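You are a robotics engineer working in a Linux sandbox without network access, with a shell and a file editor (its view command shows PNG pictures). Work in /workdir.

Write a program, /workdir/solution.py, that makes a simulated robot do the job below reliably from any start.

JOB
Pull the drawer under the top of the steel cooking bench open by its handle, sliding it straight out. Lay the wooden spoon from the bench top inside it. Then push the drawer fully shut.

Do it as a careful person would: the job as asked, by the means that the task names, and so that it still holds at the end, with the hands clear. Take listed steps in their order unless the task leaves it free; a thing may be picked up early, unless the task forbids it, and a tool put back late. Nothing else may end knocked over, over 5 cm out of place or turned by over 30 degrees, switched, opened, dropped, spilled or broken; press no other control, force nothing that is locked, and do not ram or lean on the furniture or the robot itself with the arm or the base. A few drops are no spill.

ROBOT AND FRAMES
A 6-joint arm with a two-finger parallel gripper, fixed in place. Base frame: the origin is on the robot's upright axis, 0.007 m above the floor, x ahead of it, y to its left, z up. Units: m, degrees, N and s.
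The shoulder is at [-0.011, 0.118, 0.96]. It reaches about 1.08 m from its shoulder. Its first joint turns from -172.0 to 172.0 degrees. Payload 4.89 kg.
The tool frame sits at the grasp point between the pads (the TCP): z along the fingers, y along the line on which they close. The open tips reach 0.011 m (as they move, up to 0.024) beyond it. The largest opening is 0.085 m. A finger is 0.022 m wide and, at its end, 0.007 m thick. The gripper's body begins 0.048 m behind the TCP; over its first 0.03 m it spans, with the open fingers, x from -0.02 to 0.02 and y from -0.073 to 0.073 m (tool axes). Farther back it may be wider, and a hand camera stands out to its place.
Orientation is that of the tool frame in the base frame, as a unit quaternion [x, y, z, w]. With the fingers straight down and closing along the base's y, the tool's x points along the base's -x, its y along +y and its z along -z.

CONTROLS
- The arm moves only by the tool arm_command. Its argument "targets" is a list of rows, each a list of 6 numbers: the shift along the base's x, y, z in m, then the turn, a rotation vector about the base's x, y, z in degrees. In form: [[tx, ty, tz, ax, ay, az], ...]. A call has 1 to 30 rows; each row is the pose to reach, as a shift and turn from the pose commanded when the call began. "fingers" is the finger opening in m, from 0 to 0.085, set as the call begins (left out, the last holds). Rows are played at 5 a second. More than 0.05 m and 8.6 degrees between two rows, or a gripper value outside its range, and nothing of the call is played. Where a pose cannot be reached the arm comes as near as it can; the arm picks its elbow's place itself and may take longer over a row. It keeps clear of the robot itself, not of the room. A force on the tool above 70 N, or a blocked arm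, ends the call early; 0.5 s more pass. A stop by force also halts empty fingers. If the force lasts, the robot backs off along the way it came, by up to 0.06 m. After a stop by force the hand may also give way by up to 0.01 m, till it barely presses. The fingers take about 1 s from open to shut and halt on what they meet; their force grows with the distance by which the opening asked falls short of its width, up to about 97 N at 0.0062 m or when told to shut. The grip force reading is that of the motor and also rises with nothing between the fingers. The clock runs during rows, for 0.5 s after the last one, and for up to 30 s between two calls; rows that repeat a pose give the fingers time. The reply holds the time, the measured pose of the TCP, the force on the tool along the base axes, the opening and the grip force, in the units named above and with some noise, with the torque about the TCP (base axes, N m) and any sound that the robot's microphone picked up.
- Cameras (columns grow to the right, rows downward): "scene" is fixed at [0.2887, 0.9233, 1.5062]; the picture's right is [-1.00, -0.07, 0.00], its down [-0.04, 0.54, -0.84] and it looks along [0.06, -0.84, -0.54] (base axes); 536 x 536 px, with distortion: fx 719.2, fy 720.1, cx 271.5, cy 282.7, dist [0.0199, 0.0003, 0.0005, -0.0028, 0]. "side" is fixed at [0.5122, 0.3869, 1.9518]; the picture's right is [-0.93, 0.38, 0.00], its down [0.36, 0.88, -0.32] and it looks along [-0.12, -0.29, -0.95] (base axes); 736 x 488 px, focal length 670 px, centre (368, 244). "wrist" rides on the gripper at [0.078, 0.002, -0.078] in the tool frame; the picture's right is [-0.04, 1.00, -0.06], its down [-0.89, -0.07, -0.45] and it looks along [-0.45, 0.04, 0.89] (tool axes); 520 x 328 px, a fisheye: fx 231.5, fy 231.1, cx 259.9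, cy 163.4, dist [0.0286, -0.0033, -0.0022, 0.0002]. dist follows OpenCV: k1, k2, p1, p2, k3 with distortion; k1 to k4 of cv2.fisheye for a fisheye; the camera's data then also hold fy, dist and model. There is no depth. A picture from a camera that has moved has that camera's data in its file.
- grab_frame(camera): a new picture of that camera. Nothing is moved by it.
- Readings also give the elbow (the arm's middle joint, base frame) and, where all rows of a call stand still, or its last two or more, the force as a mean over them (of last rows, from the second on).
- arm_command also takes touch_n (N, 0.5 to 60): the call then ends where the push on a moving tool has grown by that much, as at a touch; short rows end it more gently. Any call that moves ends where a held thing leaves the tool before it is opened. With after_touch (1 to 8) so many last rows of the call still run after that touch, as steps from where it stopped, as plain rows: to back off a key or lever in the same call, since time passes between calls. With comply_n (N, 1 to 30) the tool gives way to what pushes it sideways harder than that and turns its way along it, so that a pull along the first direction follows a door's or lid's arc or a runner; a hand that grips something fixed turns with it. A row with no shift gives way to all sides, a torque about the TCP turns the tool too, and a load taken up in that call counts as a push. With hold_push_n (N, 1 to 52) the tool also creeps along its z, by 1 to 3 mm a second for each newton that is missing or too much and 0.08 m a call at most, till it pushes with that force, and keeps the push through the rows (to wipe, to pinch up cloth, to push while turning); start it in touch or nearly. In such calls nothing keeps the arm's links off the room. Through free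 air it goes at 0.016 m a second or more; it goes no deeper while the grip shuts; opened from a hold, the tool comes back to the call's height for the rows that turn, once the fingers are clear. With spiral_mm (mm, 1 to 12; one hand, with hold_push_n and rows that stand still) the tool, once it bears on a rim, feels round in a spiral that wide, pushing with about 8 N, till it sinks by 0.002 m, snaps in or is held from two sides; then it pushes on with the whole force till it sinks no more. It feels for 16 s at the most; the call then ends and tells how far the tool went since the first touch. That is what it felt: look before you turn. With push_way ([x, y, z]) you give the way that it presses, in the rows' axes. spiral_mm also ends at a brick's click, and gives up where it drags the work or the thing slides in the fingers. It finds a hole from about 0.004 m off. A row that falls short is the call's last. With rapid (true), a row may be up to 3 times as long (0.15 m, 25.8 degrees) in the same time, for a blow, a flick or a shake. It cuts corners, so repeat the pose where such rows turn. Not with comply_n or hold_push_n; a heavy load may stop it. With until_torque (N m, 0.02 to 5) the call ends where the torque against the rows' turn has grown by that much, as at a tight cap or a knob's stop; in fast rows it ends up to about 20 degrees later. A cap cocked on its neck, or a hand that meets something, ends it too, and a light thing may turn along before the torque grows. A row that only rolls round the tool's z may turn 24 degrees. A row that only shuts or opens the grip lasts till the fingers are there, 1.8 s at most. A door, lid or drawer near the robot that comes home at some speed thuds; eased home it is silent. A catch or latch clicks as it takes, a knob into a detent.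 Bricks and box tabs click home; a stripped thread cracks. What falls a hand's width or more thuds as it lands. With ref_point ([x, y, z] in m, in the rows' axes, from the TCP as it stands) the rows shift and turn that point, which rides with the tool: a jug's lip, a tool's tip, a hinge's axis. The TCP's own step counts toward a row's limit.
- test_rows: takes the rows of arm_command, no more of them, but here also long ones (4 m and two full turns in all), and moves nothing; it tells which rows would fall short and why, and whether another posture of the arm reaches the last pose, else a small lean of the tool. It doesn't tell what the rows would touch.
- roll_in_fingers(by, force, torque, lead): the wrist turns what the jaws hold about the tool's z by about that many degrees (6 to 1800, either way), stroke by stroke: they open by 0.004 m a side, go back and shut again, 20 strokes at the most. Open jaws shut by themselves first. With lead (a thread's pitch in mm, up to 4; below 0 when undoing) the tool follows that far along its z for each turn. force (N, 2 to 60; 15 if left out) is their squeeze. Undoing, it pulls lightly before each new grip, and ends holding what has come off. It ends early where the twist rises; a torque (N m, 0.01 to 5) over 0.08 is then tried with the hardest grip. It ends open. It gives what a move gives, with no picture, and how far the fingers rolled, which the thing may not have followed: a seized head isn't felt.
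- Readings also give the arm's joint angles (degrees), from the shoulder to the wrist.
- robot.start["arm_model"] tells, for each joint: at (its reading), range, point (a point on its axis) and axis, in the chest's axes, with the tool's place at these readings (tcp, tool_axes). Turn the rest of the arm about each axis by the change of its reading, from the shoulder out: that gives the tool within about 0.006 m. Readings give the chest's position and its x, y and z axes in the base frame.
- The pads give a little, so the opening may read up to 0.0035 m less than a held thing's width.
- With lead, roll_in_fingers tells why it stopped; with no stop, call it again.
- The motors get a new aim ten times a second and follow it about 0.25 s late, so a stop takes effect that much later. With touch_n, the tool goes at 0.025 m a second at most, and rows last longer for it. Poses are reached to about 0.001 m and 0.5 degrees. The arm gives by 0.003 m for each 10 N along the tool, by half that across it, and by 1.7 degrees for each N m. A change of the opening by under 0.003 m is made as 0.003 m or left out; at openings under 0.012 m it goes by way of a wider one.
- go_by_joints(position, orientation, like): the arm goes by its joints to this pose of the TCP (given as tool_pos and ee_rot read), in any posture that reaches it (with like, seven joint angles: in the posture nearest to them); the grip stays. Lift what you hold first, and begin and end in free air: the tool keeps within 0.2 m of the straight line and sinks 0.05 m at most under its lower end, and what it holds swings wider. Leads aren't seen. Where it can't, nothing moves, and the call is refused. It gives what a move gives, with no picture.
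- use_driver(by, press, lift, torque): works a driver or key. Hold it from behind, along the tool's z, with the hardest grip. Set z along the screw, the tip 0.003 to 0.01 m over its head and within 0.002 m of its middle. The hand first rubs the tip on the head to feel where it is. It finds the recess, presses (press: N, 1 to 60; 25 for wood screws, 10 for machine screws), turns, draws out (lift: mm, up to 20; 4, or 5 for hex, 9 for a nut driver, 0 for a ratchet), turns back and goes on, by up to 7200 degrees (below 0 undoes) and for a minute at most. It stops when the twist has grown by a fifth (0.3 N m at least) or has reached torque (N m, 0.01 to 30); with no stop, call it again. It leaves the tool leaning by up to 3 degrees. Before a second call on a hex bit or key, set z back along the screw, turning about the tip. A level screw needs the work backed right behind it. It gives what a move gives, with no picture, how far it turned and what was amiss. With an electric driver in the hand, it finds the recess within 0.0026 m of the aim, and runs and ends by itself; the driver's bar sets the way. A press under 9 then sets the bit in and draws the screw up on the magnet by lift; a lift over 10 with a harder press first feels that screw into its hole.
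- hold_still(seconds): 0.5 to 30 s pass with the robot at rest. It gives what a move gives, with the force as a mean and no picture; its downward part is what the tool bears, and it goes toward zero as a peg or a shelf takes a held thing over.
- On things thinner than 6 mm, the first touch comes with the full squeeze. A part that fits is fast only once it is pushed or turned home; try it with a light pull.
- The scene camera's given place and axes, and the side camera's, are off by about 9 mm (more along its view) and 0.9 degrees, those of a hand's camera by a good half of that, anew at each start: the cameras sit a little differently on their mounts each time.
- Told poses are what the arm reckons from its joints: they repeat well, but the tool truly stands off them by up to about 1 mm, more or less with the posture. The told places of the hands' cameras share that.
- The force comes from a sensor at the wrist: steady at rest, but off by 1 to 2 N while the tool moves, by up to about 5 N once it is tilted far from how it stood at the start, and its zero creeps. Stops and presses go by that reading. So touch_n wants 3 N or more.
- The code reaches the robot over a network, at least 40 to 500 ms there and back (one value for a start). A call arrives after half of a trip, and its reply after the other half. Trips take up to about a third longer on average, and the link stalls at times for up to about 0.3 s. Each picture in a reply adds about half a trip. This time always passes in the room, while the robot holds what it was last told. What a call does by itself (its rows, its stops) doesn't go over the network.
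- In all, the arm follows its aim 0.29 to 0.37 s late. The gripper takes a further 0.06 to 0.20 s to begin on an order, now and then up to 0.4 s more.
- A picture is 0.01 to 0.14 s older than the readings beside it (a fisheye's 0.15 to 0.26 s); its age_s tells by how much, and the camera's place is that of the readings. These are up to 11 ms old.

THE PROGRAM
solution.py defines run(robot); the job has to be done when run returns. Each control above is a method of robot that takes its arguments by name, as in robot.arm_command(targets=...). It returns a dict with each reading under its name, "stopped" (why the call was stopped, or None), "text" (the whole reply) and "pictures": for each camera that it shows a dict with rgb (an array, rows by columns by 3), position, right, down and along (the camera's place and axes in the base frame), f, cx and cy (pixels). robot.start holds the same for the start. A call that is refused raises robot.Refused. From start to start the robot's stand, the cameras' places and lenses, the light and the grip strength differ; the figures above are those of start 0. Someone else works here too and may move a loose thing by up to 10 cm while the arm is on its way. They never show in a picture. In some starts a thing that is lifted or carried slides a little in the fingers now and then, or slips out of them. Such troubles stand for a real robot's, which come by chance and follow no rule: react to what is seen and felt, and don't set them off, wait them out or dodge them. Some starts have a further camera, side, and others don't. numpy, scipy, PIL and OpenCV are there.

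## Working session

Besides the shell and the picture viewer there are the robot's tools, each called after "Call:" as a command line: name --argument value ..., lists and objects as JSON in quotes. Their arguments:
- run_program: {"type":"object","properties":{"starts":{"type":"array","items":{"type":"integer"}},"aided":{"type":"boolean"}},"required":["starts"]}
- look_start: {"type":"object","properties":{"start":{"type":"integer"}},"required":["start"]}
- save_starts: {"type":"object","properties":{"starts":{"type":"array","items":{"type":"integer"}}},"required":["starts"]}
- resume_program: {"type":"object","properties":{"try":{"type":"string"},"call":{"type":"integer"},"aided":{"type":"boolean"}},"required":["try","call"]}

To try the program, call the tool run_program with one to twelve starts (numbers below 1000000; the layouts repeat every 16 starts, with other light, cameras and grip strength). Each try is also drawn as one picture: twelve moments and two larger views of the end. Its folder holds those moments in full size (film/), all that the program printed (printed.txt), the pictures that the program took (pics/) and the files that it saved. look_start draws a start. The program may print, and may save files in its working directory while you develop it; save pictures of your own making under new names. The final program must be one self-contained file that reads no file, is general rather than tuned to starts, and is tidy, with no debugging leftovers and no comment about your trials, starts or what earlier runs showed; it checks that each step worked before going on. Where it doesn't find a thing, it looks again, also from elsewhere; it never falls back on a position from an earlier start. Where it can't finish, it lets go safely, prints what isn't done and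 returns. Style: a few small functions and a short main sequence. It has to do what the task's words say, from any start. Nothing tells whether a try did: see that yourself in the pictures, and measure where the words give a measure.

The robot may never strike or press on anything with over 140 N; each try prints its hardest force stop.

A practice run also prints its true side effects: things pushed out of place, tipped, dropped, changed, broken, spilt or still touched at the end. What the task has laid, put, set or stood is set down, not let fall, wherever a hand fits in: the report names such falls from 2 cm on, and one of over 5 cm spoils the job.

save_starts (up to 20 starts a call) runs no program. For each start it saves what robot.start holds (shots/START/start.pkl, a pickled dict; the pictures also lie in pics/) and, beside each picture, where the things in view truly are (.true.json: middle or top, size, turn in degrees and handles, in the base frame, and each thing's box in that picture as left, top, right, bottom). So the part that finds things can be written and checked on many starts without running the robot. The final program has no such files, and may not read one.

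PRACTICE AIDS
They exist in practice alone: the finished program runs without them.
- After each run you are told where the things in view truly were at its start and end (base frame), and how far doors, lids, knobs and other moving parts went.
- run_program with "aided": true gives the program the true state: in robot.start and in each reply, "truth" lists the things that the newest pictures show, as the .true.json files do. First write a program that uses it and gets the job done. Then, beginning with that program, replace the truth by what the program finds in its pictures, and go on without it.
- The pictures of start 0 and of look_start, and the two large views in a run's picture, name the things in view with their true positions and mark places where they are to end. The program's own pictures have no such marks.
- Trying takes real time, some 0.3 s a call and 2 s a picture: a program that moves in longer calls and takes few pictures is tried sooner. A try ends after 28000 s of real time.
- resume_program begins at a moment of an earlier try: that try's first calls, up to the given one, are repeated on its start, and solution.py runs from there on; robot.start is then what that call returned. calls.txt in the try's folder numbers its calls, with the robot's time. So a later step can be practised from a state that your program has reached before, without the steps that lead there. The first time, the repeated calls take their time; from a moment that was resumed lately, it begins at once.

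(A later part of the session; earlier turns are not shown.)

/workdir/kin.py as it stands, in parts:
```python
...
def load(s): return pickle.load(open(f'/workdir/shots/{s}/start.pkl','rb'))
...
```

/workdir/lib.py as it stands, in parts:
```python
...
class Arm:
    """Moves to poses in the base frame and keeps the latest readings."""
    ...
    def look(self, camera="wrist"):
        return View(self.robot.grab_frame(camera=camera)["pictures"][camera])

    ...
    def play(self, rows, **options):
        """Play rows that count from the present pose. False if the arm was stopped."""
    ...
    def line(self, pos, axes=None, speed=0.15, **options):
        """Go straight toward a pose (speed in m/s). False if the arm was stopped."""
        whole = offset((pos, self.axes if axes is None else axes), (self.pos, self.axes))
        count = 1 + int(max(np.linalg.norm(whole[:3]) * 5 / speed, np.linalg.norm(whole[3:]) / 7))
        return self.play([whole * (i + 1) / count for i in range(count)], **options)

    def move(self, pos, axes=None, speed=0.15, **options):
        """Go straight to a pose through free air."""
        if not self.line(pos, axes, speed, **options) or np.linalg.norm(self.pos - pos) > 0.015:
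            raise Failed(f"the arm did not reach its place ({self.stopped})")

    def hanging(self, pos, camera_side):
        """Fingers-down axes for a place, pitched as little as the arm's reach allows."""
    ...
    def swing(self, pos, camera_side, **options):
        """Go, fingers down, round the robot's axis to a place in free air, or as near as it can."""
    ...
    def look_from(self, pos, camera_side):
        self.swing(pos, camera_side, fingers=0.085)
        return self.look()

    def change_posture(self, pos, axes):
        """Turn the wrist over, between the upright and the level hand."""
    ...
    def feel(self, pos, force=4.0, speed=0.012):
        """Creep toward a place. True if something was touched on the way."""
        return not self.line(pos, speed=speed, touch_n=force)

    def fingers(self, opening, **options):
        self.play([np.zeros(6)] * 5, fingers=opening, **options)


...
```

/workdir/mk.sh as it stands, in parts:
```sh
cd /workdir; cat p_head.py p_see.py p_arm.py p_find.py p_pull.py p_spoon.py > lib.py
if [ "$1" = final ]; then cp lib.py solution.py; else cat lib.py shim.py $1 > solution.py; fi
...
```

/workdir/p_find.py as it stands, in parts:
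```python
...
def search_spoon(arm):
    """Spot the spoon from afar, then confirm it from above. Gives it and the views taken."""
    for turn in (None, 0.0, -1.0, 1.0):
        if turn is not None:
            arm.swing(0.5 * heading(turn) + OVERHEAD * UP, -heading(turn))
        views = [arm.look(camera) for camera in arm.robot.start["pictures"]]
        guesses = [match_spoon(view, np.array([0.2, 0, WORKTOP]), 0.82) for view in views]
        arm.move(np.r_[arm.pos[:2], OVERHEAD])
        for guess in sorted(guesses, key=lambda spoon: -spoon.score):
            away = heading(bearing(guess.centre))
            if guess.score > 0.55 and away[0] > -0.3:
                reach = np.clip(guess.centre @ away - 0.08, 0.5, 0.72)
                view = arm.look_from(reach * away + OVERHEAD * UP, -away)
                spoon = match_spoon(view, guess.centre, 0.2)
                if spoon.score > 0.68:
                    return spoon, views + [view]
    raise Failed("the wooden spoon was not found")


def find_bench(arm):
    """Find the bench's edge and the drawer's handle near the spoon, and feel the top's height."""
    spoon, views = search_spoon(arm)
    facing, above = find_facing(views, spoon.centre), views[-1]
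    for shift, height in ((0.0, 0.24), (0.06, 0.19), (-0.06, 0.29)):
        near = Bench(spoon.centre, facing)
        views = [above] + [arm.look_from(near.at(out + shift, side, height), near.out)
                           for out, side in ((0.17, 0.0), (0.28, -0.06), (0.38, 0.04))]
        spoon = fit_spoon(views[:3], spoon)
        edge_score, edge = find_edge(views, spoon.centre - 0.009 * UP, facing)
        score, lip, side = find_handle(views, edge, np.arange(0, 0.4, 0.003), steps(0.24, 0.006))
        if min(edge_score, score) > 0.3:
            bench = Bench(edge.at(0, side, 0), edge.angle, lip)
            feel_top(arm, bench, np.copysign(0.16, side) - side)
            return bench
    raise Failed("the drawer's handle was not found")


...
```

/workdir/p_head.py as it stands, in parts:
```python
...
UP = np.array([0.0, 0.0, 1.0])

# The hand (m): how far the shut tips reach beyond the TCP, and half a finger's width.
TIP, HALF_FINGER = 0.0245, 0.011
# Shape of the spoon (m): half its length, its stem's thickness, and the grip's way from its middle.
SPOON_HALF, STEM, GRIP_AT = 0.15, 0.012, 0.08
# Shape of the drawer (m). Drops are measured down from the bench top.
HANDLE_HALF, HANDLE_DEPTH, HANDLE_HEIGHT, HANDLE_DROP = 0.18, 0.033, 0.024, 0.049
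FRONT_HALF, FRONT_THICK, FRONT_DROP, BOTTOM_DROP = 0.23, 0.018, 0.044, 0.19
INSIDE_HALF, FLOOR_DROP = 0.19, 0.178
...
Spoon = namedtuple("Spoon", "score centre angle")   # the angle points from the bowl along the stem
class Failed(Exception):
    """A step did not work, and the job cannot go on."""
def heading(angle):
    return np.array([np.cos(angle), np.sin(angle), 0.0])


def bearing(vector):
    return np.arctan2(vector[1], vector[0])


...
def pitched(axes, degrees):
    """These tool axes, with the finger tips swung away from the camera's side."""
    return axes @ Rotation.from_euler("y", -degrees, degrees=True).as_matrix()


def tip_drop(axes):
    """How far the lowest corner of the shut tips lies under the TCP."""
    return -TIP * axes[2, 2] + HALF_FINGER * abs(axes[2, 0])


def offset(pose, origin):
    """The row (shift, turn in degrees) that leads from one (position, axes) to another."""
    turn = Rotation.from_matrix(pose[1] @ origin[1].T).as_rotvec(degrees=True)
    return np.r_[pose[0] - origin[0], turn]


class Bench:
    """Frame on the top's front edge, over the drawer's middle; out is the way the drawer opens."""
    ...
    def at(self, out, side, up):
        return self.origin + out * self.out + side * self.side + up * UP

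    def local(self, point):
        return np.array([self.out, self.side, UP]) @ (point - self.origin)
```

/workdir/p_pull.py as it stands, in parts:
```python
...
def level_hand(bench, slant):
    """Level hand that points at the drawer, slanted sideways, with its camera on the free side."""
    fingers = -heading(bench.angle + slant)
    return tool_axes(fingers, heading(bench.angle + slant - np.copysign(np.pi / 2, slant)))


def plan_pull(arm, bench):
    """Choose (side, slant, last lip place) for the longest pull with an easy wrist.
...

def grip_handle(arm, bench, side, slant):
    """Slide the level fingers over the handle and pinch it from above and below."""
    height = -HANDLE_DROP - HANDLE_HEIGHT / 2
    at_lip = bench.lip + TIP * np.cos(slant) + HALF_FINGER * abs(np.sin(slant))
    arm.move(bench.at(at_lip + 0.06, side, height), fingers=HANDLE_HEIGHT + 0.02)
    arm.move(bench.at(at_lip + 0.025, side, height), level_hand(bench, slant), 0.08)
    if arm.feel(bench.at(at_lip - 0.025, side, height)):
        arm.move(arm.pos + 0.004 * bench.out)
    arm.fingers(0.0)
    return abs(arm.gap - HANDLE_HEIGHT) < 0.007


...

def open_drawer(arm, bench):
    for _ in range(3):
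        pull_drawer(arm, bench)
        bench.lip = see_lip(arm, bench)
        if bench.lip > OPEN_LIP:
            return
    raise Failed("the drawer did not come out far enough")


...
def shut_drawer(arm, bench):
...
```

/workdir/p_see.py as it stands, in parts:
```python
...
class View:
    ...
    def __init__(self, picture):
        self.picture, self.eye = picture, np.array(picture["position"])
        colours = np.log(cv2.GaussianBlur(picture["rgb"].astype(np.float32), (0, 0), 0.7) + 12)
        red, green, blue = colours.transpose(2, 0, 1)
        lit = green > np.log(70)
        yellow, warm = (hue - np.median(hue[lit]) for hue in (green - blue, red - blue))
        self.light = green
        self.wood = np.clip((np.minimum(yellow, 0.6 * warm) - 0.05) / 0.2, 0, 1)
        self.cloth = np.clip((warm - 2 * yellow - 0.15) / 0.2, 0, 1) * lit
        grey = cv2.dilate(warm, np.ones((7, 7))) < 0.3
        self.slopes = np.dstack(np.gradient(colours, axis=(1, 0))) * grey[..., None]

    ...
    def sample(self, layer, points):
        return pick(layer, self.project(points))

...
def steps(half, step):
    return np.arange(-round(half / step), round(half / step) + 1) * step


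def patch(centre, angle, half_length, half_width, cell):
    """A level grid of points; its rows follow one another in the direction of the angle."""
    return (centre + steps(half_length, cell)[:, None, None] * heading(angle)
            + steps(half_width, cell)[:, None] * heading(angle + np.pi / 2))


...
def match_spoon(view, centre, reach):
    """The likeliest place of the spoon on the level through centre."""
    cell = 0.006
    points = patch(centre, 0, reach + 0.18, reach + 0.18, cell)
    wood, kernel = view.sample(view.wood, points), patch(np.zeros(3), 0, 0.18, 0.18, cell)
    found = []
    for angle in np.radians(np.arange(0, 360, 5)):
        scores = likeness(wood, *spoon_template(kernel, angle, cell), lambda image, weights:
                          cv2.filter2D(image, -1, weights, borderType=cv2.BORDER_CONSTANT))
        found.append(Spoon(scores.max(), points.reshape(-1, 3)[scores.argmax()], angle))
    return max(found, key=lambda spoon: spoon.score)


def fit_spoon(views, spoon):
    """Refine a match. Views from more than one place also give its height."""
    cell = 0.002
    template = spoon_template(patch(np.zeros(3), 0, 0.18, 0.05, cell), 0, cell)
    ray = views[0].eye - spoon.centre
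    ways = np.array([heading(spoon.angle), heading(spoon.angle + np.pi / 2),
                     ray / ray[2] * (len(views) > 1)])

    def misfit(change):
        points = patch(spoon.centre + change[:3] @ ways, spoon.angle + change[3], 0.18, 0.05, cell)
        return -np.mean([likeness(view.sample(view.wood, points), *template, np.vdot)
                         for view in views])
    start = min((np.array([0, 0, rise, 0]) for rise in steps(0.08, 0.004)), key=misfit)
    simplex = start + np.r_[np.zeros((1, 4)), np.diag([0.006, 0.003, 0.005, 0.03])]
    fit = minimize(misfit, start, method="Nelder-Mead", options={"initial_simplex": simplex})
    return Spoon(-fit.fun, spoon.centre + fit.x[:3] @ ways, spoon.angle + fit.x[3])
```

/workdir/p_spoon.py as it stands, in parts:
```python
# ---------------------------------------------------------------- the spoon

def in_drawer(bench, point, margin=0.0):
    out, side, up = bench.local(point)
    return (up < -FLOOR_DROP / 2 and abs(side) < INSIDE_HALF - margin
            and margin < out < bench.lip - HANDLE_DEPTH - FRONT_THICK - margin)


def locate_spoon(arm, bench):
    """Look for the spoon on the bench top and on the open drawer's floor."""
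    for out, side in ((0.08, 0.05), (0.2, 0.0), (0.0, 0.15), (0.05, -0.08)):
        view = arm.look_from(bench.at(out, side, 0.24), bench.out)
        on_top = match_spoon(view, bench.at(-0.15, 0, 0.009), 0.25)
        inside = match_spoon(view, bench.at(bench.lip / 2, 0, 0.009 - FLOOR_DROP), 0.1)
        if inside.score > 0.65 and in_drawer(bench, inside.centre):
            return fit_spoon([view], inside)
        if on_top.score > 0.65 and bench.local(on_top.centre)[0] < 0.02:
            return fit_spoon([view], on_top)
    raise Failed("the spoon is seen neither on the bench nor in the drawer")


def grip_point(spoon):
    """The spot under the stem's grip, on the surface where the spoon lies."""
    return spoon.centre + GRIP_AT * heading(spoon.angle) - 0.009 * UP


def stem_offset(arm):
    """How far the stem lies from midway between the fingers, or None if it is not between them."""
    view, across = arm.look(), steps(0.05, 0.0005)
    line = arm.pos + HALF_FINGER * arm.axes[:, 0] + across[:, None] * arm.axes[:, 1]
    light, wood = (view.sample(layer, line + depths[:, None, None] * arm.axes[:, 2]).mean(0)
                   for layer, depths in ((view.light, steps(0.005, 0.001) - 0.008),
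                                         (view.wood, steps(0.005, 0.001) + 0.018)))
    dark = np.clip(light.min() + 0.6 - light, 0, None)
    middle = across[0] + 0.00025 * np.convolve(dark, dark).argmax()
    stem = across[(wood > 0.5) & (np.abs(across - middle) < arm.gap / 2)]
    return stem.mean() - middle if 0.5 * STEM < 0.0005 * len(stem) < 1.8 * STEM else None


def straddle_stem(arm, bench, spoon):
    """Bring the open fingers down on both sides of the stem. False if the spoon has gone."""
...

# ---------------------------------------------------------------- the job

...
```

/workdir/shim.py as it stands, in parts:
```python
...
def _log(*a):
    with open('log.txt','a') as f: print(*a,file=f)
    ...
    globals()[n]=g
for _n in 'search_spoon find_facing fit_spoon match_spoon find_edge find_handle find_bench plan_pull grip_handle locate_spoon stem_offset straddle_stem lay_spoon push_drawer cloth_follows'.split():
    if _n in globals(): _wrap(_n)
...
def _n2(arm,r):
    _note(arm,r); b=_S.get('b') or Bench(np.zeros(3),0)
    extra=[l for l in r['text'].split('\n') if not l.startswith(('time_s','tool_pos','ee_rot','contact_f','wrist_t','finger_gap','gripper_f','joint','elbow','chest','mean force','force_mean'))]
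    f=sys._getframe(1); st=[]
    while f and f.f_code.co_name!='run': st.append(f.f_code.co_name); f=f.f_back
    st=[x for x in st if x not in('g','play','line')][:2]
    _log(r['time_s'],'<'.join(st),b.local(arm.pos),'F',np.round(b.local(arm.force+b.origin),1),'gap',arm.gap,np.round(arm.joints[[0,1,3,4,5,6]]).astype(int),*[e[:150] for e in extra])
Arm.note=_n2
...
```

```bash
cd /workdir && python - <<'E'
s=open('p_see.py').read()
a=s.index('        self.wood ='); b=s.index('        grey =')
s=s[:a]+'''        self.wood = np.clip(np.minimum(yellow / 0.14, (warm - 0.07) / 0.25), 0, 1)
        self.cloth = np.clip((0.55 * warm - yellow - 0.08) / 0.08, 0, 1)
'''+s[b:]
s=s.replace("self.light = green","self.light, self.warm = green, warm")
open('p_see.py','w').write(s)

s=open('p_head.py').read()
s=s.replace('''# The hand (m): how far the shut tips reach beyond the TCP, and half a finger's width.
TIP, HALF_FINGER = 0.0245, 0.011
# Shape of the spoon (m): half its length, its stem's thickness, and the grip's way from its middle.
SPOON_HALF, STEM, GRIP_AT = 0.15, 0.012, 0.08
''','''# The hand (m): the shut tips' reach beyond the TCP, half a finger's width, the room that it needs.
TIP, HALF_FINGER = 0.0245, 0.011
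HAND_OUTLINE = np.array([(0.115, 0.035), (0.115, -0.035), (0, 0.075), (0, -0.075), (-0.08, 0)])
# Shape of the spoon (m): half its length, its stem's thickness, its middle's height as it lies.
SPOON_HALF, STEM, SPOON_RISE = 0.15, 0.012, 0.009
''')
open('p_head.py','w').write(s)

s=open('p_find.py').read()
s=s.replace('''                spoon = match_spoon(view, guess.centre, 0.2)
                if spoon.score > 0.68:''','''                spoon = match_spoon(view, guess.centre, 0.2)
                if spoon.score > 0.75:''').replace("spoon.centre - 0.009 * UP","spoon.centre - SPOON_RISE * UP")
open('p_find.py','w').write(s)
s=open('p_see.py').read()
s=s.replace("    return max(found, key=lambda spoon: spoon.score)","    return fit_spoon([view], max(found, key=lambda spoon: spoon.score))")
s=s.replace('''    start = min((np.array([0, 0, rise, 0]) for rise in steps(0.08, 0.004)), key=misfit)''','''    start = min((np.array([0, 0, rise, 0]) for rise in steps(0.08, 0.004)), key=misfit)''')
open('p_see.py','w').write(s)

s=open('p_pull.py').read()
s=s.replace("-146 <","-144 <")
a=s.index('def grip_handle'); b=s.index('def open_drawer')
s=s[:a]+'''def reach_handle(arm, bench, side, slant):
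    """Slide the level fingers over the handle, one above it and one below."""
    height = -HANDLE_DROP - HANDLE_HEIGHT / 2
    at_lip = bench.lip + TIP * np.cos(slant) + HALF_FINGER * abs(np.sin(slant))
    arm.move(bench.at(at_lip + 0.06, side, 0.1), fingers=HANDLE_HEIGHT + 0.02)
    arm.move(bench.at(at_lip + 0.06, side, height), speed=0.1)
    arm.move(bench.at(at_lip + 0.025, side, height), level_hand(bench, slant), 0.08)
    if arm.feel(bench.at(at_lip - 0.025, side, height)):
        arm.move(arm.pos + 0.004 * bench.out)


def draw_handle(arm, bench, last):
    """Pinch the handle and pull in short stages, giving way sideways to the runners after each."""
    unloaded, first = arm.force, bench.lip
    arm.fingers(0.0)
    gripped_at = arm.pos
    for share in (0.1, 0.15, 0.25, 0.25, 0.25):
        if arm.stopped or abs(arm.gap - HANDLE_HEIGHT) > 0.007:
            return
        give = 0.00015 * ((arm.force - unloaded) @ bench.side) * bench.side
        arm.line(arm.pos + share * (last - first) * bench.out + give, speed=0.05)
        bench.lip = first + (arm.pos - gripped_at) @ bench.out


def pull_drawer(arm, bench):
    """Turn the hand level, draw the handle out, let go and stand the hand upright again."""
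    side, slant, last = plan_pull(arm, bench)
    above, level = bench.at(min(bench.lip + 0.1, 0.22), side, 0.15), level_hand(bench, slant)
    arm.swing(above, bench.out)
    arm.change_posture(above, level)
    reach_handle(arm, bench, side, slant)
    draw_handle(arm, bench, last)
    arm.fingers(HANDLE_HEIGHT + 0.016)
    arm.move(arm.pos + 0.04 * bench.out, level)
    arm.move(arm.pos + 0.2 * UP)
    arm.move(above)
    arm.change_posture(above, arm.hanging(above, bench.out))


'''+s[b:]
open('p_pull.py','w').write(s)

s=open('p_spoon.py').read()
b=s.index('# ---------------------------------------------------------------- the job')
s='''# ---------------------------------------------------------------- the spoon

def in_drawer(bench, point, rear=-0.15):
    """Whether a point lies within the drawer's walls, and no farther back than rear."""
    out, side, up = bench.local(point)
    return (rear < out < bench.lip - HANDLE_DEPTH - FRONT_THICK
            and abs(side) < INSIDE_HALF and up < -FLOOR_DROP / 2)


def locate_spoon(arm, bench):
    """Look for the spoon on the bench top and on the open drawer's floor."""
    best = Spoon(0.0, None, None)
    for out, side in ((0.1, 0.05), (0.22, 0.0), (0.36, 0.0), (0.0, 0.15)):
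        view = arm.look_from(bench.at(out, side, 0.24), bench.out)
        on_top = match_spoon(view, bench.at(-0.15, 0, SPOON_RISE), 0.25)
        inside = match_spoon(view, bench.at(0.12, 0, SPOON_RISE - FLOOR_DROP), 0.15)
        if on_top.score > best.score and bench.local(on_top.centre)[0] < 0.02:
            best = on_top
        if inside.score > best.score and in_drawer(bench, inside.centre):
            best = inside
        if best.score > 0.8:
            break
    if best.score < 0.65:
        raise Failed("the spoon is seen neither on the bench nor in the drawer")
    return best


def grip_spot(spoon, along):
    """The spot under the stem, so far from the spoon's middle, on the surface where it lies."""
    return spoon.centre + along * heading(spoon.angle) - SPOON_RISE * UP


def free_grips(bench, spoon):
    """The places along the stem, best first, where the hand has room."""
    hand = HAND_OUTLINE @ [heading(spoon.angle), heading(spoon.angle + np.pi / 2)]
    return [along for along in (0.09, 0.11, 0.06, 0.13, 0.03, 0.0)
            if not in_drawer(bench, spoon.centre)
            or all(in_drawer(bench, point, 0.0) for point in grip_spot(spoon, along) + hand)]


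def stem_offset(arm):
    """How far the stem lies from midway between the fingers, or None if it is not between them."""
    view, cell = arm.look(), 0.0005
    across = steps(0.05, cell)
    strip = (arm.pos + HALF_FINGER * arm.axes[:, 0] + across[:, None] * arm.axes[:, 1]
             + steps(0.005, 0.001)[:, None, None] * arm.axes[:, 2])
    light = view.sample(view.light, strip - 0.008 * arm.axes[:, 2]).mean(0)
    dark = np.clip(light.min() + 0.6 - light, 0, None)
    across = across - across[0] - np.convolve(dark, dark).argmax() * cell / 2
    between = np.abs(across) < arm.gap / 2
    warm = view.sample(view.warm, strip + 0.018 * arm.axes[:, 2]).mean(0)[between]
    warm -= np.median(warm)
    stem = across[between][warm > max(warm.max() / 2, 0.08)]
    return stem.mean() if 0.4 * STEM < cell * len(stem) < 1.8 * STEM else None


def straddle_stem(arm, bench, spoon):
    """Set the open fingers down astride the stem. Gives how far along it, or None if it is gone."""
    stem = heading(spoon.angle)
    view = arm.look_from(np.r_[(spoon.centre + 0.08 * stem)[:2], bench.origin[2] + 0.11], stem)
    spoon = match_spoon(view, spoon.centre, 0.1)
    grips = [along for along in free_grips(bench, spoon) if view.sample(
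        view.cloth, patch(grip_spot(spoon, along), spoon.angle, 0.025, 0.025, 0.002)).mean() < 0.15]
    if spoon.score < 0.65 or not grips:
        return None
    spot = grip_spot(spoon, grips[0])
    axes = arm.hanging(spot + 0.04 * UP, heading(spoon.angle))
    down = spot + tip_drop(axes) * UP
    arm.move(np.r_[spot[:2], bench.origin[2] + tip_drop(axes) + 0.03], axes, 0.1, fingers=0.045)
    if arm.feel(down + 0.005 * UP, speed=0.025):
        return None
    arm.fingers(0.045)
    aside = stem_offset(arm)
    if aside is None:
        return None
    arm.move(arm.pos + aside * arm.axes[:, 1])
    arm.fingers(STEM + 0.011)
    arm.feel(down - 0.007 * UP, 3, 0.005)
    arm.move(arm.pos + 0.0006 * UP)
    return grips[0]


def pinch_and_tip(arm, along):
    """Shut the fingers while tipping the bowl up about the stem's end, then lift.

    A bowl that bears on a cloth while the stem is squeezed digs in and drags the cloth along.
    """
    pos, axes = arm.pos, arm.axes
    end = pos - tip_drop(axes) * UP + (SPOON_HALF - along) * heading(bearing(axes[:, 0]))
    poses = [(end + pitched(axes, degrees) @ axes.T @ (pos - end) + 0.00015 * degrees * UP,
              pitched(axes, degrees)) for degrees in (1, 2, 3, 4.5, 6.5)]
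    arm.play([offset(pose, (pos, axes)) for pose in poses], fingers=0.0)
    if holds_spoon(arm):
        arm.line(pos + 0.018 * UP, pitched(axes, 3), 0.05)


def holds_spoon(arm):
    return 0.5 * STEM < arm.gap < 1.6 * STEM


def lay_spoon(arm, bench, along):
    """Carry the spoon low to the open drawer and set it down slantwise. False if it slips out."""
    now = bearing(arm.axes[:, 0])
    angle = max(bench.angle + np.radians([55, -55, 125, -125]), key=lambda a: np.cos(a - now))
    axes = Rotation.from_euler("z", angle - now).as_matrix() @ pitched(arm.axes, -2)
    middle = (bench.lip - HANDLE_DEPTH - FRONT_THICK) / 2
    down = bench.at(middle, 0, tip_drop(axes) - FLOOR_DROP) + (along - 0.02) * heading(angle)
    over = np.r_[down[:2], arm.pos[2]]
    for pose in ((arm.pos + 0.25 * (over - arm.pos), arm.axes), (over, axes), (down + 0.05 * UP, axes)):
        if holds_spoon(arm) and not arm.line(*pose, 0.1) and holds_spoon(arm):
            raise Failed(f"the arm was stopped on the way into the drawer ({arm.stopped})")
    for force in (5, 15):
        if holds_spoon(arm) and arm.pos[2] > down[2] + 0.012:
            arm.feel(down - 0.015 * UP, force)
    if not holds_spoon(arm):
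        return False
    if not arm.stopped or arm.pos[2] > down[2] + 0.02:
        raise Failed("the drawer's floor was not felt under the spoon")
    arm.fingers(0.035)
    return True


def stow_spoon(arm, bench):
    """Bring the spoon into the drawer. If it falls in, take it up again and lay it properly."""
    laid = False
    for tries_left in range(6, -1, -1):
        spoon = locate_spoon(arm, bench)
        if in_drawer(bench, spoon.centre) and (laid or not tries_left or not free_grips(bench, spoon)):
            if not laid:
                print("The spoon fell into the drawer and could not be taken up again.")
            return
        along = straddle_stem(arm, bench, spoon) if tries_left else None
        if along is not None:
            pinch_and_tip(arm, along)
            laid = lay_spoon(arm, bench, along)
        arm.line(np.r_[arm.pos[:2], bench.origin[2] + 0.11])
    raise Failed("the spoon could not be brought into the drawer")


'''+s[b:]
open('p_spoon.py','w').write(s)

s=open('shim.py').read()
s=s.replace("grip_handle ","draw_handle ").replace('''    _log(r['time_s']''','''    T={t['name']:t for t in r.get('truth',[])}; sp=T.get('wooden spoon')
    if sp and any('lay_spoon' in x or 'pinch' in x for x in st): extra.insert(0,f"HAND {np.round((np.array(sp['handles'][0])-arm.pos)@arm.axes*1000)} t{sp.get('tilt')}")
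    _log(r['time_s']''')
open('shim.py','w').write(s)
E
cat > res.py <<'E'
def _run(robot):
    arm=Arm(robot); b=Bench(np.array(ORIGIN),ANGLE,LIP); _S['b']=b
    arm.line(np.r_[arm.pos[:2], b.origin[2] + 0.11])
    stow_spoon(arm,b); shut_drawer(arm,b)
E
cat > mkres.py <<'E'
import sys,pickle,re,os
d=sys.argv[1]; B,_=pickle.load(open(f'runs/{d}/looks.pkl','rb')); lip=re.findall(r'find_handle \S+ (\S+)',open(f'runs/{d}/log.txt').read())[1]
open('/tmp/res.py','w').write(f"ORIGIN,ANGLE,LIP={B[0].tolist()},{B[1]},{lip}\n"+open(sys.argv[2]).read()); os.system('sh mk.sh /tmp/res.py')
E
python mkres.py 017_start136 res.py; grep -n " 14[2-8]\." runs/017_start136/calls.txt
```

```text
56:56 142.9 s arm_command
57:57 146.6 s arm_command
58:58 147.9 s arm_command
```

```bash
cd /workdir && ls && cat mk.sh && cat p_head.py p_see.py p_arm.py
```

```text
base.py
cam.py
dev1.py
dev2.py
dev2h.py
dev3.py
dev3h.py
dev4.py
ds.py
kin.py
lg.sh
lib.py
mk.sh
mkres.py
mont.py
my
p_arm.py
p_find.py
p_head.py
p_pull.py
p_see.py
p_spoon.py
pics
res.py
runs
shim.py
shots
sm.py
solution.py
start0
sv.py
t1.py
t10.py
t2.py
t3.py
t4.py
t5.py
t6.py
t7.py
t8.py
t9.py
tr.py
v5.py
vis.py
cd /workdir; cat p_head.py p_see.py p_arm.py p_find.py p_pull.py p_spoon.py > lib.py
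if [ "$1" = final ]; then cp lib.py solution.py; else cat lib.py shim.py $1 > solution.py; fi
python -c "import solution"
"""Open the drawer under the bench top, lay the wooden spoon in it and push it shut."""
from collections import namedtuple

import cv2
import numpy as np
from scipy.optimize import least_squares, minimize
from scipy.spatial.transform import Rotation
from scipy.stats import gmean

UP = np.array([0.0, 0.0, 1.0])

# The hand (m): the shut tips' reach beyond the TCP, half a finger's width, the room that it needs.
TIP, HALF_FINGER = 0.0245, 0.011
HAND_OUTLINE = np.array([(0.115, 0.035), (0.115, -0.035), (0, 0.075), (0, -0.075), (-0.08, 0)])
# Shape of the spoon (m): half its length, its stem's thickness, its middle's height as it lies.
SPOON_HALF, STEM, SPOON_RISE = 0.15, 0.012, 0.009
# Shape of the drawer (m). Drops are measured down from the bench top.
HANDLE_HALF, HANDLE_DEPTH, HANDLE_HEIGHT, HANDLE_DROP = 0.18, 0.033, 0.024, 0.049
FRONT_HALF, FRONT_THICK, FRONT_DROP, BOTTOM_DROP = 0.23, 0.018, 0.044, 0.19
INSIDE_HALF, FLOOR_DROP = 0.19, 0.178
# How far the handle's lip stands out from the bench's edge (m): shut, open enough, wide open.
SHUT_LIP, OPEN_LIP, WIDE_LIP = 0.027, 0.32, 0.4
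WORKTOP = 0.9           # a usual worktop's height; it only aims the first looks
OVERHEAD = 1.24         # at this height the hand passes over what stands on a worktop

Spoon = namedtuple("Spoon", "score centre angle")   # the angle points from the bowl along the stem


class Failed(Exception):
    """A step did not work, and the job cannot go on."""


def heading(angle):
    return np.array([np.cos(angle), np.sin(angle), 0.0])


def bearing(vector):
    return np.arctan2(vector[1], vector[0])


def tool_axes(fingers, camera_side):
    """Tool orientation from its z (along the fingers) and its x (toward the hand camera)."""
    return np.column_stack([camera_side, np.cross(fingers, camera_side), fingers])


def pitched(axes, degrees):
    """These tool axes, with the finger tips swung away from the camera's side."""
    return axes @ Rotation.from_euler("y", -degrees, degrees=True).as_matrix()


def tip_drop(axes):
    """How far the lowest corner of the shut tips lies under the TCP."""
    return -TIP * axes[2, 2] + HALF_FINGER * abs(axes[2, 0])


def offset(pose, origin):
    """The row (shift, turn in degrees) that leads from one (position, axes) to another."""
    turn = Rotation.from_matrix(pose[1] @ origin[1].T).as_rotvec(degrees=True)
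    return np.r_[pose[0] - origin[0], turn]


class Bench:
    """Frame on the top's front edge, over the drawer's middle; out is the way the drawer opens."""

    def __init__(self, origin, angle, lip=None):
        self.origin, self.angle = origin, angle
        self.out, self.side = heading(angle), heading(angle + np.pi / 2)
        self.lip = lip      # how far out the handle's lip stands

    def at(self, out, side, up):
        return self.origin + out * self.out + side * self.side + up * UP

    def local(self, point):
        return np.array([self.out, self.side, UP]) @ (point - self.origin)


# ---------------------------------------------------------------- seeing

class View:
    """A picture that can be asked what it shows at points of the base frame."""

    def __init__(self, picture):
        self.picture, self.eye = picture, np.array(picture["position"])
        colours = np.log(cv2.GaussianBlur(picture["rgb"].astype(np.float32), (0, 0), 0.7) + 12)
        red, green, blue = colours.transpose(2, 0, 1)
        lit = green > np.log(70)
        yellow, warm = (hue - np.median(hue[lit]) for hue in (green - blue, red - blue))
        self.light, self.warm = green, warm
        self.wood = np.clip(np.minimum(yellow / 0.14, (warm - 0.07) / 0.25), 0, 1)
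        self.cloth = np.clip((0.55 * warm - yellow - 0.08) / 0.08, 0, 1)
        grey = cv2.dilate(warm, np.ones((7, 7))) < 0.3
        self.slopes = np.dstack(np.gradient(colours, axis=(1, 0))) * grey[..., None]

    def project(self, points):
        """Pixels (column, row) at which these points appear."""
        camera = self.picture
        x, y, z = ((points - self.eye) @ camera[axis] for axis in ("right", "down", "along"))
        k = list(camera.get("dist", [0, 0]))
        if camera.get("model") == "fisheye":
            radius = np.hypot(x, y) + 1e-12
            angle = np.arctan2(radius, z)
            scale = angle * np.polyval(k[::-1] + [1], angle**2) / radius
        else:
            z = np.maximum(z, 1e-3)
            scale = np.polyval([k[1], k[0], 1], np.minimum((x * x + y * y) / z**2, 1)) / z
        return np.stack([camera["cx"] + camera["f"] * x * scale,
                         camera["cy"] + camera.get("fy", camera["f"]) * y * scale], -1)

    def sample(self, layer, points):
        return pick(layer, self.project(points))

    def edge_score(self, starts, span, pieces):
        """For lines from each start along span: how well they follow an edge, from 0 to 1."""
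        pixels = self.project(starts[..., None, :] + np.linspace(0, 1, 5 * pieces)[:, None] * span)
        slopes = pick(self.slopes, pixels).reshape(starts.shape[:-1] + (pieces, 5, 2, 3))
        way = (pixels[..., 4::5, :] - pixels[..., ::5, :])[..., None, None, :].astype(np.float32)
        way /= np.linalg.norm(way, axis=-1, keepdims=True) + 1e-9
        across = slopes[..., 1, :] * way[..., 0] - slopes[..., 0, :] * way[..., 1]
        along = slopes[..., 0, :] * way[..., 0] + slopes[..., 1, :] * way[..., 1]
        contrast = np.linalg.norm(across.mean(-2), axis=-1)
        clutter = np.linalg.norm(along, axis=-1).mean(-1)
        return np.mean(contrast**2 / (contrast**2 + (2 * clutter)**2 + 0.02**2), axis=-1)


def pick(layer, pixels):
    """A layer's values at these pixels; zero outside the picture."""
    table = np.clip(pixels, -9, 9999).reshape(-1, pixels.shape[-2], 2).astype(np.float32)
    values = [cv2.remap(layer, table[first:first + 30000], None, cv2.INTER_LINEAR)
              for first in range(0, len(table), 30000)]
    return np.concatenate(values).reshape(pixels.shape[:-1] + layer.shape[2:])


def steps(half, step):
    return np.arange(-round(half / step), round(half / step) + 1) * step


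def patch(centre, angle, half_length, half_width, cell):
    """A level grid of points; its rows follow one another in the direction of the angle."""
    return (centre + steps(half_length, cell)[:, None, None] * heading(angle)
            + steps(half_width, cell)[:, None] * heading(angle + np.pi / 2))


def spoon_template(points, angle, cell):
    """The spoon's outline as a zero-mean pattern, and the zone round it that counts."""
    along, across = points @ heading(angle), points @ heading(angle + np.pi / 2)
    stem = np.hypot(along - np.clip(along, -0.1, SPOON_HALF - STEM / 2), across) - STEM / 2
    bowl = (np.hypot((along + SPOON_HALF - 0.038) / 0.038, across / 0.024) - 1) * 0.024
    body, zone = (np.clip((margin - np.minimum(stem, bowl)) / cell + 0.5, 0, 1)
                  for margin in (0.0005, 0.02))
    pattern = body - zone * body.sum() / zone.sum()
    return pattern / np.linalg.norm(pattern), zone


def likeness(wood, pattern, zone, weigh):
    """Normalised correlation with the spoon's template; weigh sums an image under a kernel."""
    spread = weigh(wood**2, zone) - weigh(wood, zone)**2 / zone.sum()
    return weigh(wood, pattern) / np.sqrt(spread + 0.01 * zone.sum())


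def match_spoon(view, centre, reach):
    """The likeliest place of the spoon on the level through centre."""
    cell = 0.006
    points = patch(centre, 0, reach + 0.18, reach + 0.18, cell)
    wood, kernel = view.sample(view.wood, points), patch(np.zeros(3), 0, 0.18, 0.18, cell)
    found = []
    for angle in np.radians(np.arange(0, 360, 5)):
        scores = likeness(wood, *spoon_template(kernel, angle, cell), lambda image, weights:
                          cv2.filter2D(image, -1, weights, borderType=cv2.BORDER_CONSTANT))
        found.append(Spoon(scores.max(), points.reshape(-1, 3)[scores.argmax()], angle))
    return fit_spoon([view], max(found, key=lambda spoon: spoon.score))


def fit_spoon(views, spoon):
    """Refine a match. Views from more than one place also give its height."""
    cell = 0.002
    template = spoon_template(patch(np.zeros(3), 0, 0.18, 0.05, cell), 0, cell)
    ray = views[0].eye - spoon.centre
    ways = np.array([heading(spoon.angle), heading(spoon.angle + np.pi / 2),
                     ray / ray[2] * (len(views) > 1)])

    def misfit(change):
        points = patch(spoon.centre + change[:3] @ ways, spoon.angle + change[3], 0.18, 0.05, cell)
        return -np.mean([likeness(view.sample(view.wood, points), *template, np.vdot)
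                         for view in views])
    start = min((np.array([0, 0, rise, 0]) for rise in steps(0.08, 0.004)), key=misfit)
    simplex = start + np.r_[np.zeros((1, 4)), np.diag([0.006, 0.003, 0.005, 0.03])]
    fit = minimize(misfit, start, method="Nelder-Mead", options={"initial_simplex": simplex})
    return Spoon(-fit.fun, spoon.centre + fit.x[:3] @ ways, spoon.angle + fit.x[3])


# ---------------------------------------------------------------- the arm

class Arm:
    """Moves to poses in the base frame and keeps the latest readings."""

    def __init__(self, robot):
        self.robot = robot
        self.model = robot.start["arm_model"]
        self.chest = np.array(robot.start["chest position"], float)
        self.note(robot.start)

    def note(self, reply):
        self.pos = np.array(reply["tool_pos"], float)
        self.axes = Rotation.from_quat(reply["ee_rot"]).as_matrix()
        self.joints = np.array(reply["joint angles"], float)
        self.force = np.array(reply["contact_force"], float)
        self.gap = reply["finger_gap"]
        self.stopped = reply["stopped"]

    def look(self, camera="wrist"):
        return View(self.robot.grab_frame(camera=camera)["pictures"][camera])

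    def forward(self, joints):
        """The tool's (position, axes) at these joint angles."""
        model, turned, shift = self.model, np.eye(3), self.chest
        for angle, at, point, axis in zip(joints, model["at"], model["point"], model["axis"]):
            turn = Rotation.from_rotvec((angle - at) * np.array(axis), degrees=True).as_matrix()
            shift = shift + turned @ (point - turn @ point)
            turned = turned @ turn
        return shift + turned @ model["tcp"], turned @ np.transpose(model["tool_axes"])

    def inverse(self, pos, axes):
        """Joint angles for a pose, or None. A level hand hangs under the wrist."""
        level = abs(axes[2, 2]) < 0.5
        seed = [np.degrees(bearing(pos - 0.25 * axes[:, 2])) - 15, 20, 0, 100]
        seed += [30, -90, 90 * axes[2, 1] * -1] if level else [120, 90, 0]

        def miss(joints):
            row = offset(self.forward(joints), (pos, axes))
            return np.r_[300 * row[:3], row[3:], joints[2]]
        fit = least_squares(miss, seed, method="lm", xtol=1e-4, max_nfev=300)
        fit.x[5:] = (fit.x[5:] + 180) % 360 - 180
        low, high = np.transpose(self.model["range"])
        inside = np.all((fit.x > low - 0.1) & (fit.x < high + 0.1))
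        return fit.x if inside and fit.cost < 0.1 else None

    def play(self, rows, **options):
        """Play rows that count from the present pose. False if the arm was stopped."""
        done = np.zeros(6)
        for first in range(0, len(rows), 30):
            part = np.array(rows[first:first + 30])
            turns = Rotation.from_rotvec(part[:, 3:], degrees=True)
            turns = turns * Rotation.from_rotvec(-done[3:], degrees=True)
            targets = np.c_[part[:, :3] - done[:3], turns.as_rotvec(degrees=True)]
            self.note(self.robot.arm_command(targets=targets.tolist(), **options))
            if self.stopped:
                return False
            done = part[-1]
        return True

    def line(self, pos, axes=None, speed=0.15, **options):
        """Go straight toward a pose (speed in m/s). False if the arm was stopped."""
        whole = offset((pos, self.axes if axes is None else axes), (self.pos, self.axes))
        count = 1 + int(max(np.linalg.norm(whole[:3]) * 5 / speed, np.linalg.norm(whole[3:]) / 7))
        return self.play([whole * (i + 1) / count for i in range(count)], **options)

    def move(self, pos, axes=None, speed=0.15, **options):
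        """Go straight to a pose through free air."""
        if not self.line(pos, axes, speed, **options) or np.linalg.norm(self.pos - pos) > 0.015:
            raise Failed(f"the arm did not reach its place ({self.stopped})")

    def hanging(self, pos, camera_side):
        """Fingers-down axes for a place, pitched as little as the arm's reach allows."""
        for degrees in sorted(range(-30, 31, 5), key=abs):
            axes = pitched(tool_axes(-UP, camera_side), degrees)
            joints = self.inverse(pos, axes)
            if joints is not None and joints[3] > 22:
                return axes
        raise Failed("a place is out of the arm's reach")

    def swing(self, pos, camera_side, **options):
        """Go, fingers down, round the robot's axis to a place in free air, or as near as it can."""
        axes = self.hanging(pos, camera_side)
        goal = self.inverse(pos, axes)
        count = 2 + int(np.abs(goal - self.joints) @ [0.4, 0.3, 0, 0.2, 0.05, 0.15, 0.13])
        here = self.forward(self.joints)
        path = np.linspace(self.joints, goal, count)[1:]
        if not (self.play([offset(self.forward(joints), here) for joints in path], **options)
                and self.line(pos, axes)):
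            raise Failed(f"the arm was stopped on its way ({self.stopped})")

    def look_from(self, pos, camera_side):
        self.swing(pos, camera_side, fingers=0.085)
        return self.look()

    def change_posture(self, pos, axes):
        """Turn the wrist over, between the upright and the level hand."""
        joints = self.inverse(pos, axes)
        if joints is None:
            raise Failed("a place is out of the arm's reach")
        self.note(self.robot.go_by_joints(
            position=pos.tolist(), orientation=Rotation.from_matrix(axes).as_quat().tolist(),
            like=joints.tolist()))
        if self.stopped or np.abs(self.joints - joints).max() > 15:
            raise Failed(f"the wrist did not turn over ({self.stopped})")

    def feel(self, pos, force=4.0, speed=0.012):
        """Creep toward a place. True if something was touched on the way."""
        return not self.line(pos, speed=speed, touch_n=force)

    def fingers(self, opening, **options):
        self.play([np.zeros(6)] * 5, fingers=opening, **options)
```

```bash
cd /workdir && cat p_find.py p_pull.py
```

```text
# ---------------------------------------------------------------- finding the bench

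def line_scores(view, point, angle, reaches):
    """Edge scores of long level lines that cross the angle's direction so far from the point."""
    span = 0.9 * heading(angle + np.pi / 2)
    return view.edge_score(point + reaches[:, None] * heading(angle) - span / 2, span, 18)


def find_facing(views, point):
    """The way the bench faces: square to its long lines, and toward the robot."""
    def support(angle):
        return sum(line_scores(view, point, angle, steps(0.4, 0.004)).max() for view in views)
    return max(bearing(-point) + np.radians(steps(89, 1)), key=support)


def find_edge(views, point, facing):
    """The top's front edge: the long line, level with the point, on which all views agree."""
    angles, reaches = facing + steps(0.06, 0.003), np.arange(0, 0.35, 0.002)
    scores = gmean([[line_scores(view, point, angle, reaches) + 0.1 for angle in angles]
                    for view in views]) - 0.1
    turn, reach = np.unravel_index(scores.argmax(), scores.shape)
    return scores.max(), Bench(point + reaches[reach] * heading(angles[turn]), angles[turn])


def drawer_outline():
    """Edges of the handle and the drawer's front, as (out, side, up) from over the lip's middle."""
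    face, inner = -HANDLE_DEPTH, -HANDLE_DEPTH - FRONT_THICK
    half = np.array([
        [(0, 0, -HANDLE_DROP), (0, HANDLE_HALF, -HANDLE_DROP)],
        [(0, HANDLE_HALF, -HANDLE_DROP), (face, HANDLE_HALF, -HANDLE_DROP)],
        [(face, HANDLE_HALF, -FRONT_DROP), (face, FRONT_HALF, -FRONT_DROP)],
        [(inner, 0, -FRONT_DROP), (inner, FRONT_HALF, -FRONT_DROP)],
        [(face, FRONT_HALF, -FRONT_DROP), (face, FRONT_HALF, -BOTTOM_DROP)],
        [(face, 0, -BOTTOM_DROP), (face, FRONT_HALF, -BOTTOM_DROP)]])
    return np.r_[half, half * [1, -1, 1]]


def find_handle(views, bench, lips, sides):
    """Slide the drawer's outline over these places; gives the best (score, lip, side)."""
    places = bench.at(lips[:, None, None, None], sides[:, None, None], steps(0.016, 0.008)[:, None])
    scores = gmean([np.mean([view.edge_score(places + start, end - start, 2) for view in views], 0)
                    + 0.1 for start, end in drawer_outline() @ [bench.out, bench.side, UP]]) - 0.1
    best = np.unravel_index(scores.argmax(), scores.shape)
    return scores[best], lips[best[0]], sides[best[1]]


def search_spoon(arm):
    """Spot the spoon from afar, then confirm it from above. Gives it and the views taken."""
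    for turn in (None, 0.0, -1.0, 1.0):
        if turn is not None:
            arm.swing(0.5 * heading(turn) + OVERHEAD * UP, -heading(turn))
        views = [arm.look(camera) for camera in arm.robot.start["pictures"]]
        guesses = [match_spoon(view, np.array([0.2, 0, WORKTOP]), 0.82) for view in views]
        arm.move(np.r_[arm.pos[:2], OVERHEAD])
        for guess in sorted(guesses, key=lambda spoon: -spoon.score):
            away = heading(bearing(guess.centre))
            if guess.score > 0.55 and away[0] > -0.3:
                reach = np.clip(guess.centre @ away - 0.08, 0.5, 0.72)
                view = arm.look_from(reach * away + OVERHEAD * UP, -away)
                spoon = match_spoon(view, guess.centre, 0.2)
                if spoon.score > 0.75:
                    return spoon, views + [view]
    raise Failed("the wooden spoon was not found")


def find_bench(arm):
    """Find the bench's edge and the drawer's handle near the spoon, and feel the top's height."""
    spoon, views = search_spoon(arm)
    facing, above = find_facing(views, spoon.centre), views[-1]
    for shift, height in ((0.0, 0.24), (0.06, 0.19), (-0.06, 0.29)):
        near = Bench(spoon.centre, facing)
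        views = [above] + [arm.look_from(near.at(out + shift, side, height), near.out)
                           for out, side in ((0.17, 0.0), (0.28, -0.06), (0.38, 0.04))]
        spoon = fit_spoon(views[:3], spoon)
        edge_score, edge = find_edge(views, spoon.centre - SPOON_RISE * UP, facing)
        score, lip, side = find_handle(views, edge, np.arange(0, 0.4, 0.003), steps(0.24, 0.006))
        if min(edge_score, score) > 0.3:
            bench = Bench(edge.at(0, side, 0), edge.angle, lip)
            feel_top(arm, bench, np.copysign(0.16, side) - side)
            return bench
    raise Failed("the drawer's handle was not found")


def feel_top(arm, bench, side):
    """Touch the bare top near its edge, and put the bench's frame at that height."""
    spot = bench.at(-0.04, side, 0)
    arm.swing(spot + 0.1 * UP, -heading(bearing(spot)))
    arm.move(spot + (TIP + 0.035) * UP, speed=0.05, fingers=0.0)
    if not arm.feel(spot + (TIP - 0.035) * UP):
        raise Failed("the bench top was not felt where it was seen")
    bench.origin[2] = arm.pos[2] - tip_drop(arm.axes)
    arm.move(spot + 0.1 * UP)


# ---------------------------------------------------------------- the drawer

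def see_lip(arm, bench):
    """How far out the handle stands: look where the hand left it, then ever nearer the bench."""
    side, found = np.copysign(0.05, bench.local(np.zeros(3))[1]), []
    for out in np.r_[np.arange(bench.lip, SHUT_LIP - 0.03, -0.08), 0.0]:
        view = arm.look_from(bench.at(out + 0.05, side, 0.22), bench.out)
        lips = np.arange(max(out - 0.06, 0.0), out + 0.1, 0.002)
        found.append(find_handle([view], bench, lips, steps(0.018, 0.006)))
        if found[-1][0] > 0.38:
            break
    score, lip, _ = max(found)
    if score < 0.25:
        raise Failed("the drawer's handle is no longer seen")
    return lip


def level_hand(bench, slant):
    """Level hand that points at the drawer, slanted sideways, with its camera on the free side."""
    fingers = -heading(bench.angle + slant)
    return tool_axes(fingers, heading(bench.angle + slant - np.copysign(np.pi / 2, slant)))


def plan_pull(arm, bench):
    """Choose (side, slant, last lip place) for the longest pull with an easy wrist.

    A wrist that is folded too far brings the fingers against the forearm.
    """
    def easy(lip, side, slant):
        joints = arm.inverse(bench.at(lip, side, -HANDLE_DROP), level_hand(bench, slant))
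        return joints is not None and -144 < joints[5] < -25 and 25 < joints[3] < 150

    toward = np.copysign(1.0, bench.local(np.zeros(3))[1])
    best = (0.0, 0.0, 0.0)
    for shift, degrees in [(0, 25), (0, 35), (0.06, 40), (0.1, 45), (0.13, 50), (-0.1, 35)]:
        side, slant = -toward * shift, toward * np.radians(degrees)
        for lip in np.r_[bench.lip, np.linspace(OPEN_LIP + 0.01, WIDE_LIP, 8)]:
            if not easy(lip, side, slant):
                break
            if lip > best[2]:
                best = (side, slant, lip)
    if best[2] < OPEN_LIP:
        raise Failed("the arm cannot follow the handle from where it stands")
    return best


def reach_handle(arm, bench, side, slant):
    """Slide the level fingers over the handle, one above it and one below."""
    height = -HANDLE_DROP - HANDLE_HEIGHT / 2
    at_lip = bench.lip + TIP * np.cos(slant) + HALF_FINGER * abs(np.sin(slant))
    arm.move(bench.at(at_lip + 0.06, side, 0.1), fingers=HANDLE_HEIGHT + 0.02)
    arm.move(bench.at(at_lip + 0.06, side, height), speed=0.1)
    arm.move(bench.at(at_lip + 0.025, side, height), level_hand(bench, slant), 0.08)
    if arm.feel(bench.at(at_lip - 0.025, side, height)):
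        arm.move(arm.pos + 0.004 * bench.out)


def draw_handle(arm, bench, last):
    """Pinch the handle and pull in short stages, giving way sideways to the runners after each."""
    unloaded, first = arm.force, bench.lip
    arm.fingers(0.0)
    gripped_at = arm.pos
    for share in (0.1, 0.15, 0.25, 0.25, 0.25):
        if arm.stopped or abs(arm.gap - HANDLE_HEIGHT) > 0.007:
            return
        give = 0.00015 * ((arm.force - unloaded) @ bench.side) * bench.side
        arm.line(arm.pos + share * (last - first) * bench.out + give, speed=0.05)
        bench.lip = first + (arm.pos - gripped_at) @ bench.out


def pull_drawer(arm, bench):
    """Turn the hand level, draw the handle out, let go and stand the hand upright again."""
    side, slant, last = plan_pull(arm, bench)
    above, level = bench.at(min(bench.lip + 0.1, 0.22), side, 0.15), level_hand(bench, slant)
    arm.swing(above, bench.out)
    arm.change_posture(above, level)
    reach_handle(arm, bench, side, slant)
    draw_handle(arm, bench, last)
    arm.fingers(HANDLE_HEIGHT + 0.016)
    arm.move(arm.pos + 0.04 * bench.out, level)
    arm.move(arm.pos + 0.2 * UP)
    arm.move(above)
    arm.change_posture(above, arm.hanging(above, bench.out))


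def open_drawer(arm, bench):
    for _ in range(3):
        pull_drawer(arm, bench)
        bench.lip = see_lip(arm, bench)
        if bench.lip > OPEN_LIP:
            return
    raise Failed("the drawer did not come out far enough")


def push_drawer(arm, bench, force):
    """Ease the drawer home with the shut finger tips on its handle, until it resists so hard."""
    side, height = np.copysign(0.04, bench.local(np.zeros(3))[1]), -HANDLE_DROP + 0.007
    arm.swing(bench.at(bench.lip + 0.06, side, 0.12), bench.out)
    arm.move(bench.at(bench.lip + 0.06, side, height), pitched(tool_axes(-UP, bench.out), 17),
             fingers=0.0)
    arm.feel(bench.at(bench.lip, side, height), speed=0.02)
    if bench.lip > SHUT_LIP + 0.05:
        arm.line(bench.at(SHUT_LIP + 0.06, side, height), speed=0.06)
    arm.feel(bench.at(SHUT_LIP - 0.02, side, height), force)
    bench.lip = bench.local(arm.pos)[0] - 0.018
    arm.move(arm.pos + 0.04 * bench.out)
    arm.move(arm.pos + 0.04 * bench.out + 0.18 * UP)


def shut_drawer(arm, bench):
    for force in (25, 55, 55):
        push_drawer(arm, bench, force)
        felt = bench.lip
        bench.lip = see_lip(arm, bench)
        if max(felt, bench.lip) < SHUT_LIP + 0.012:
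            return
    raise Failed("the drawer did not go fully shut")
```

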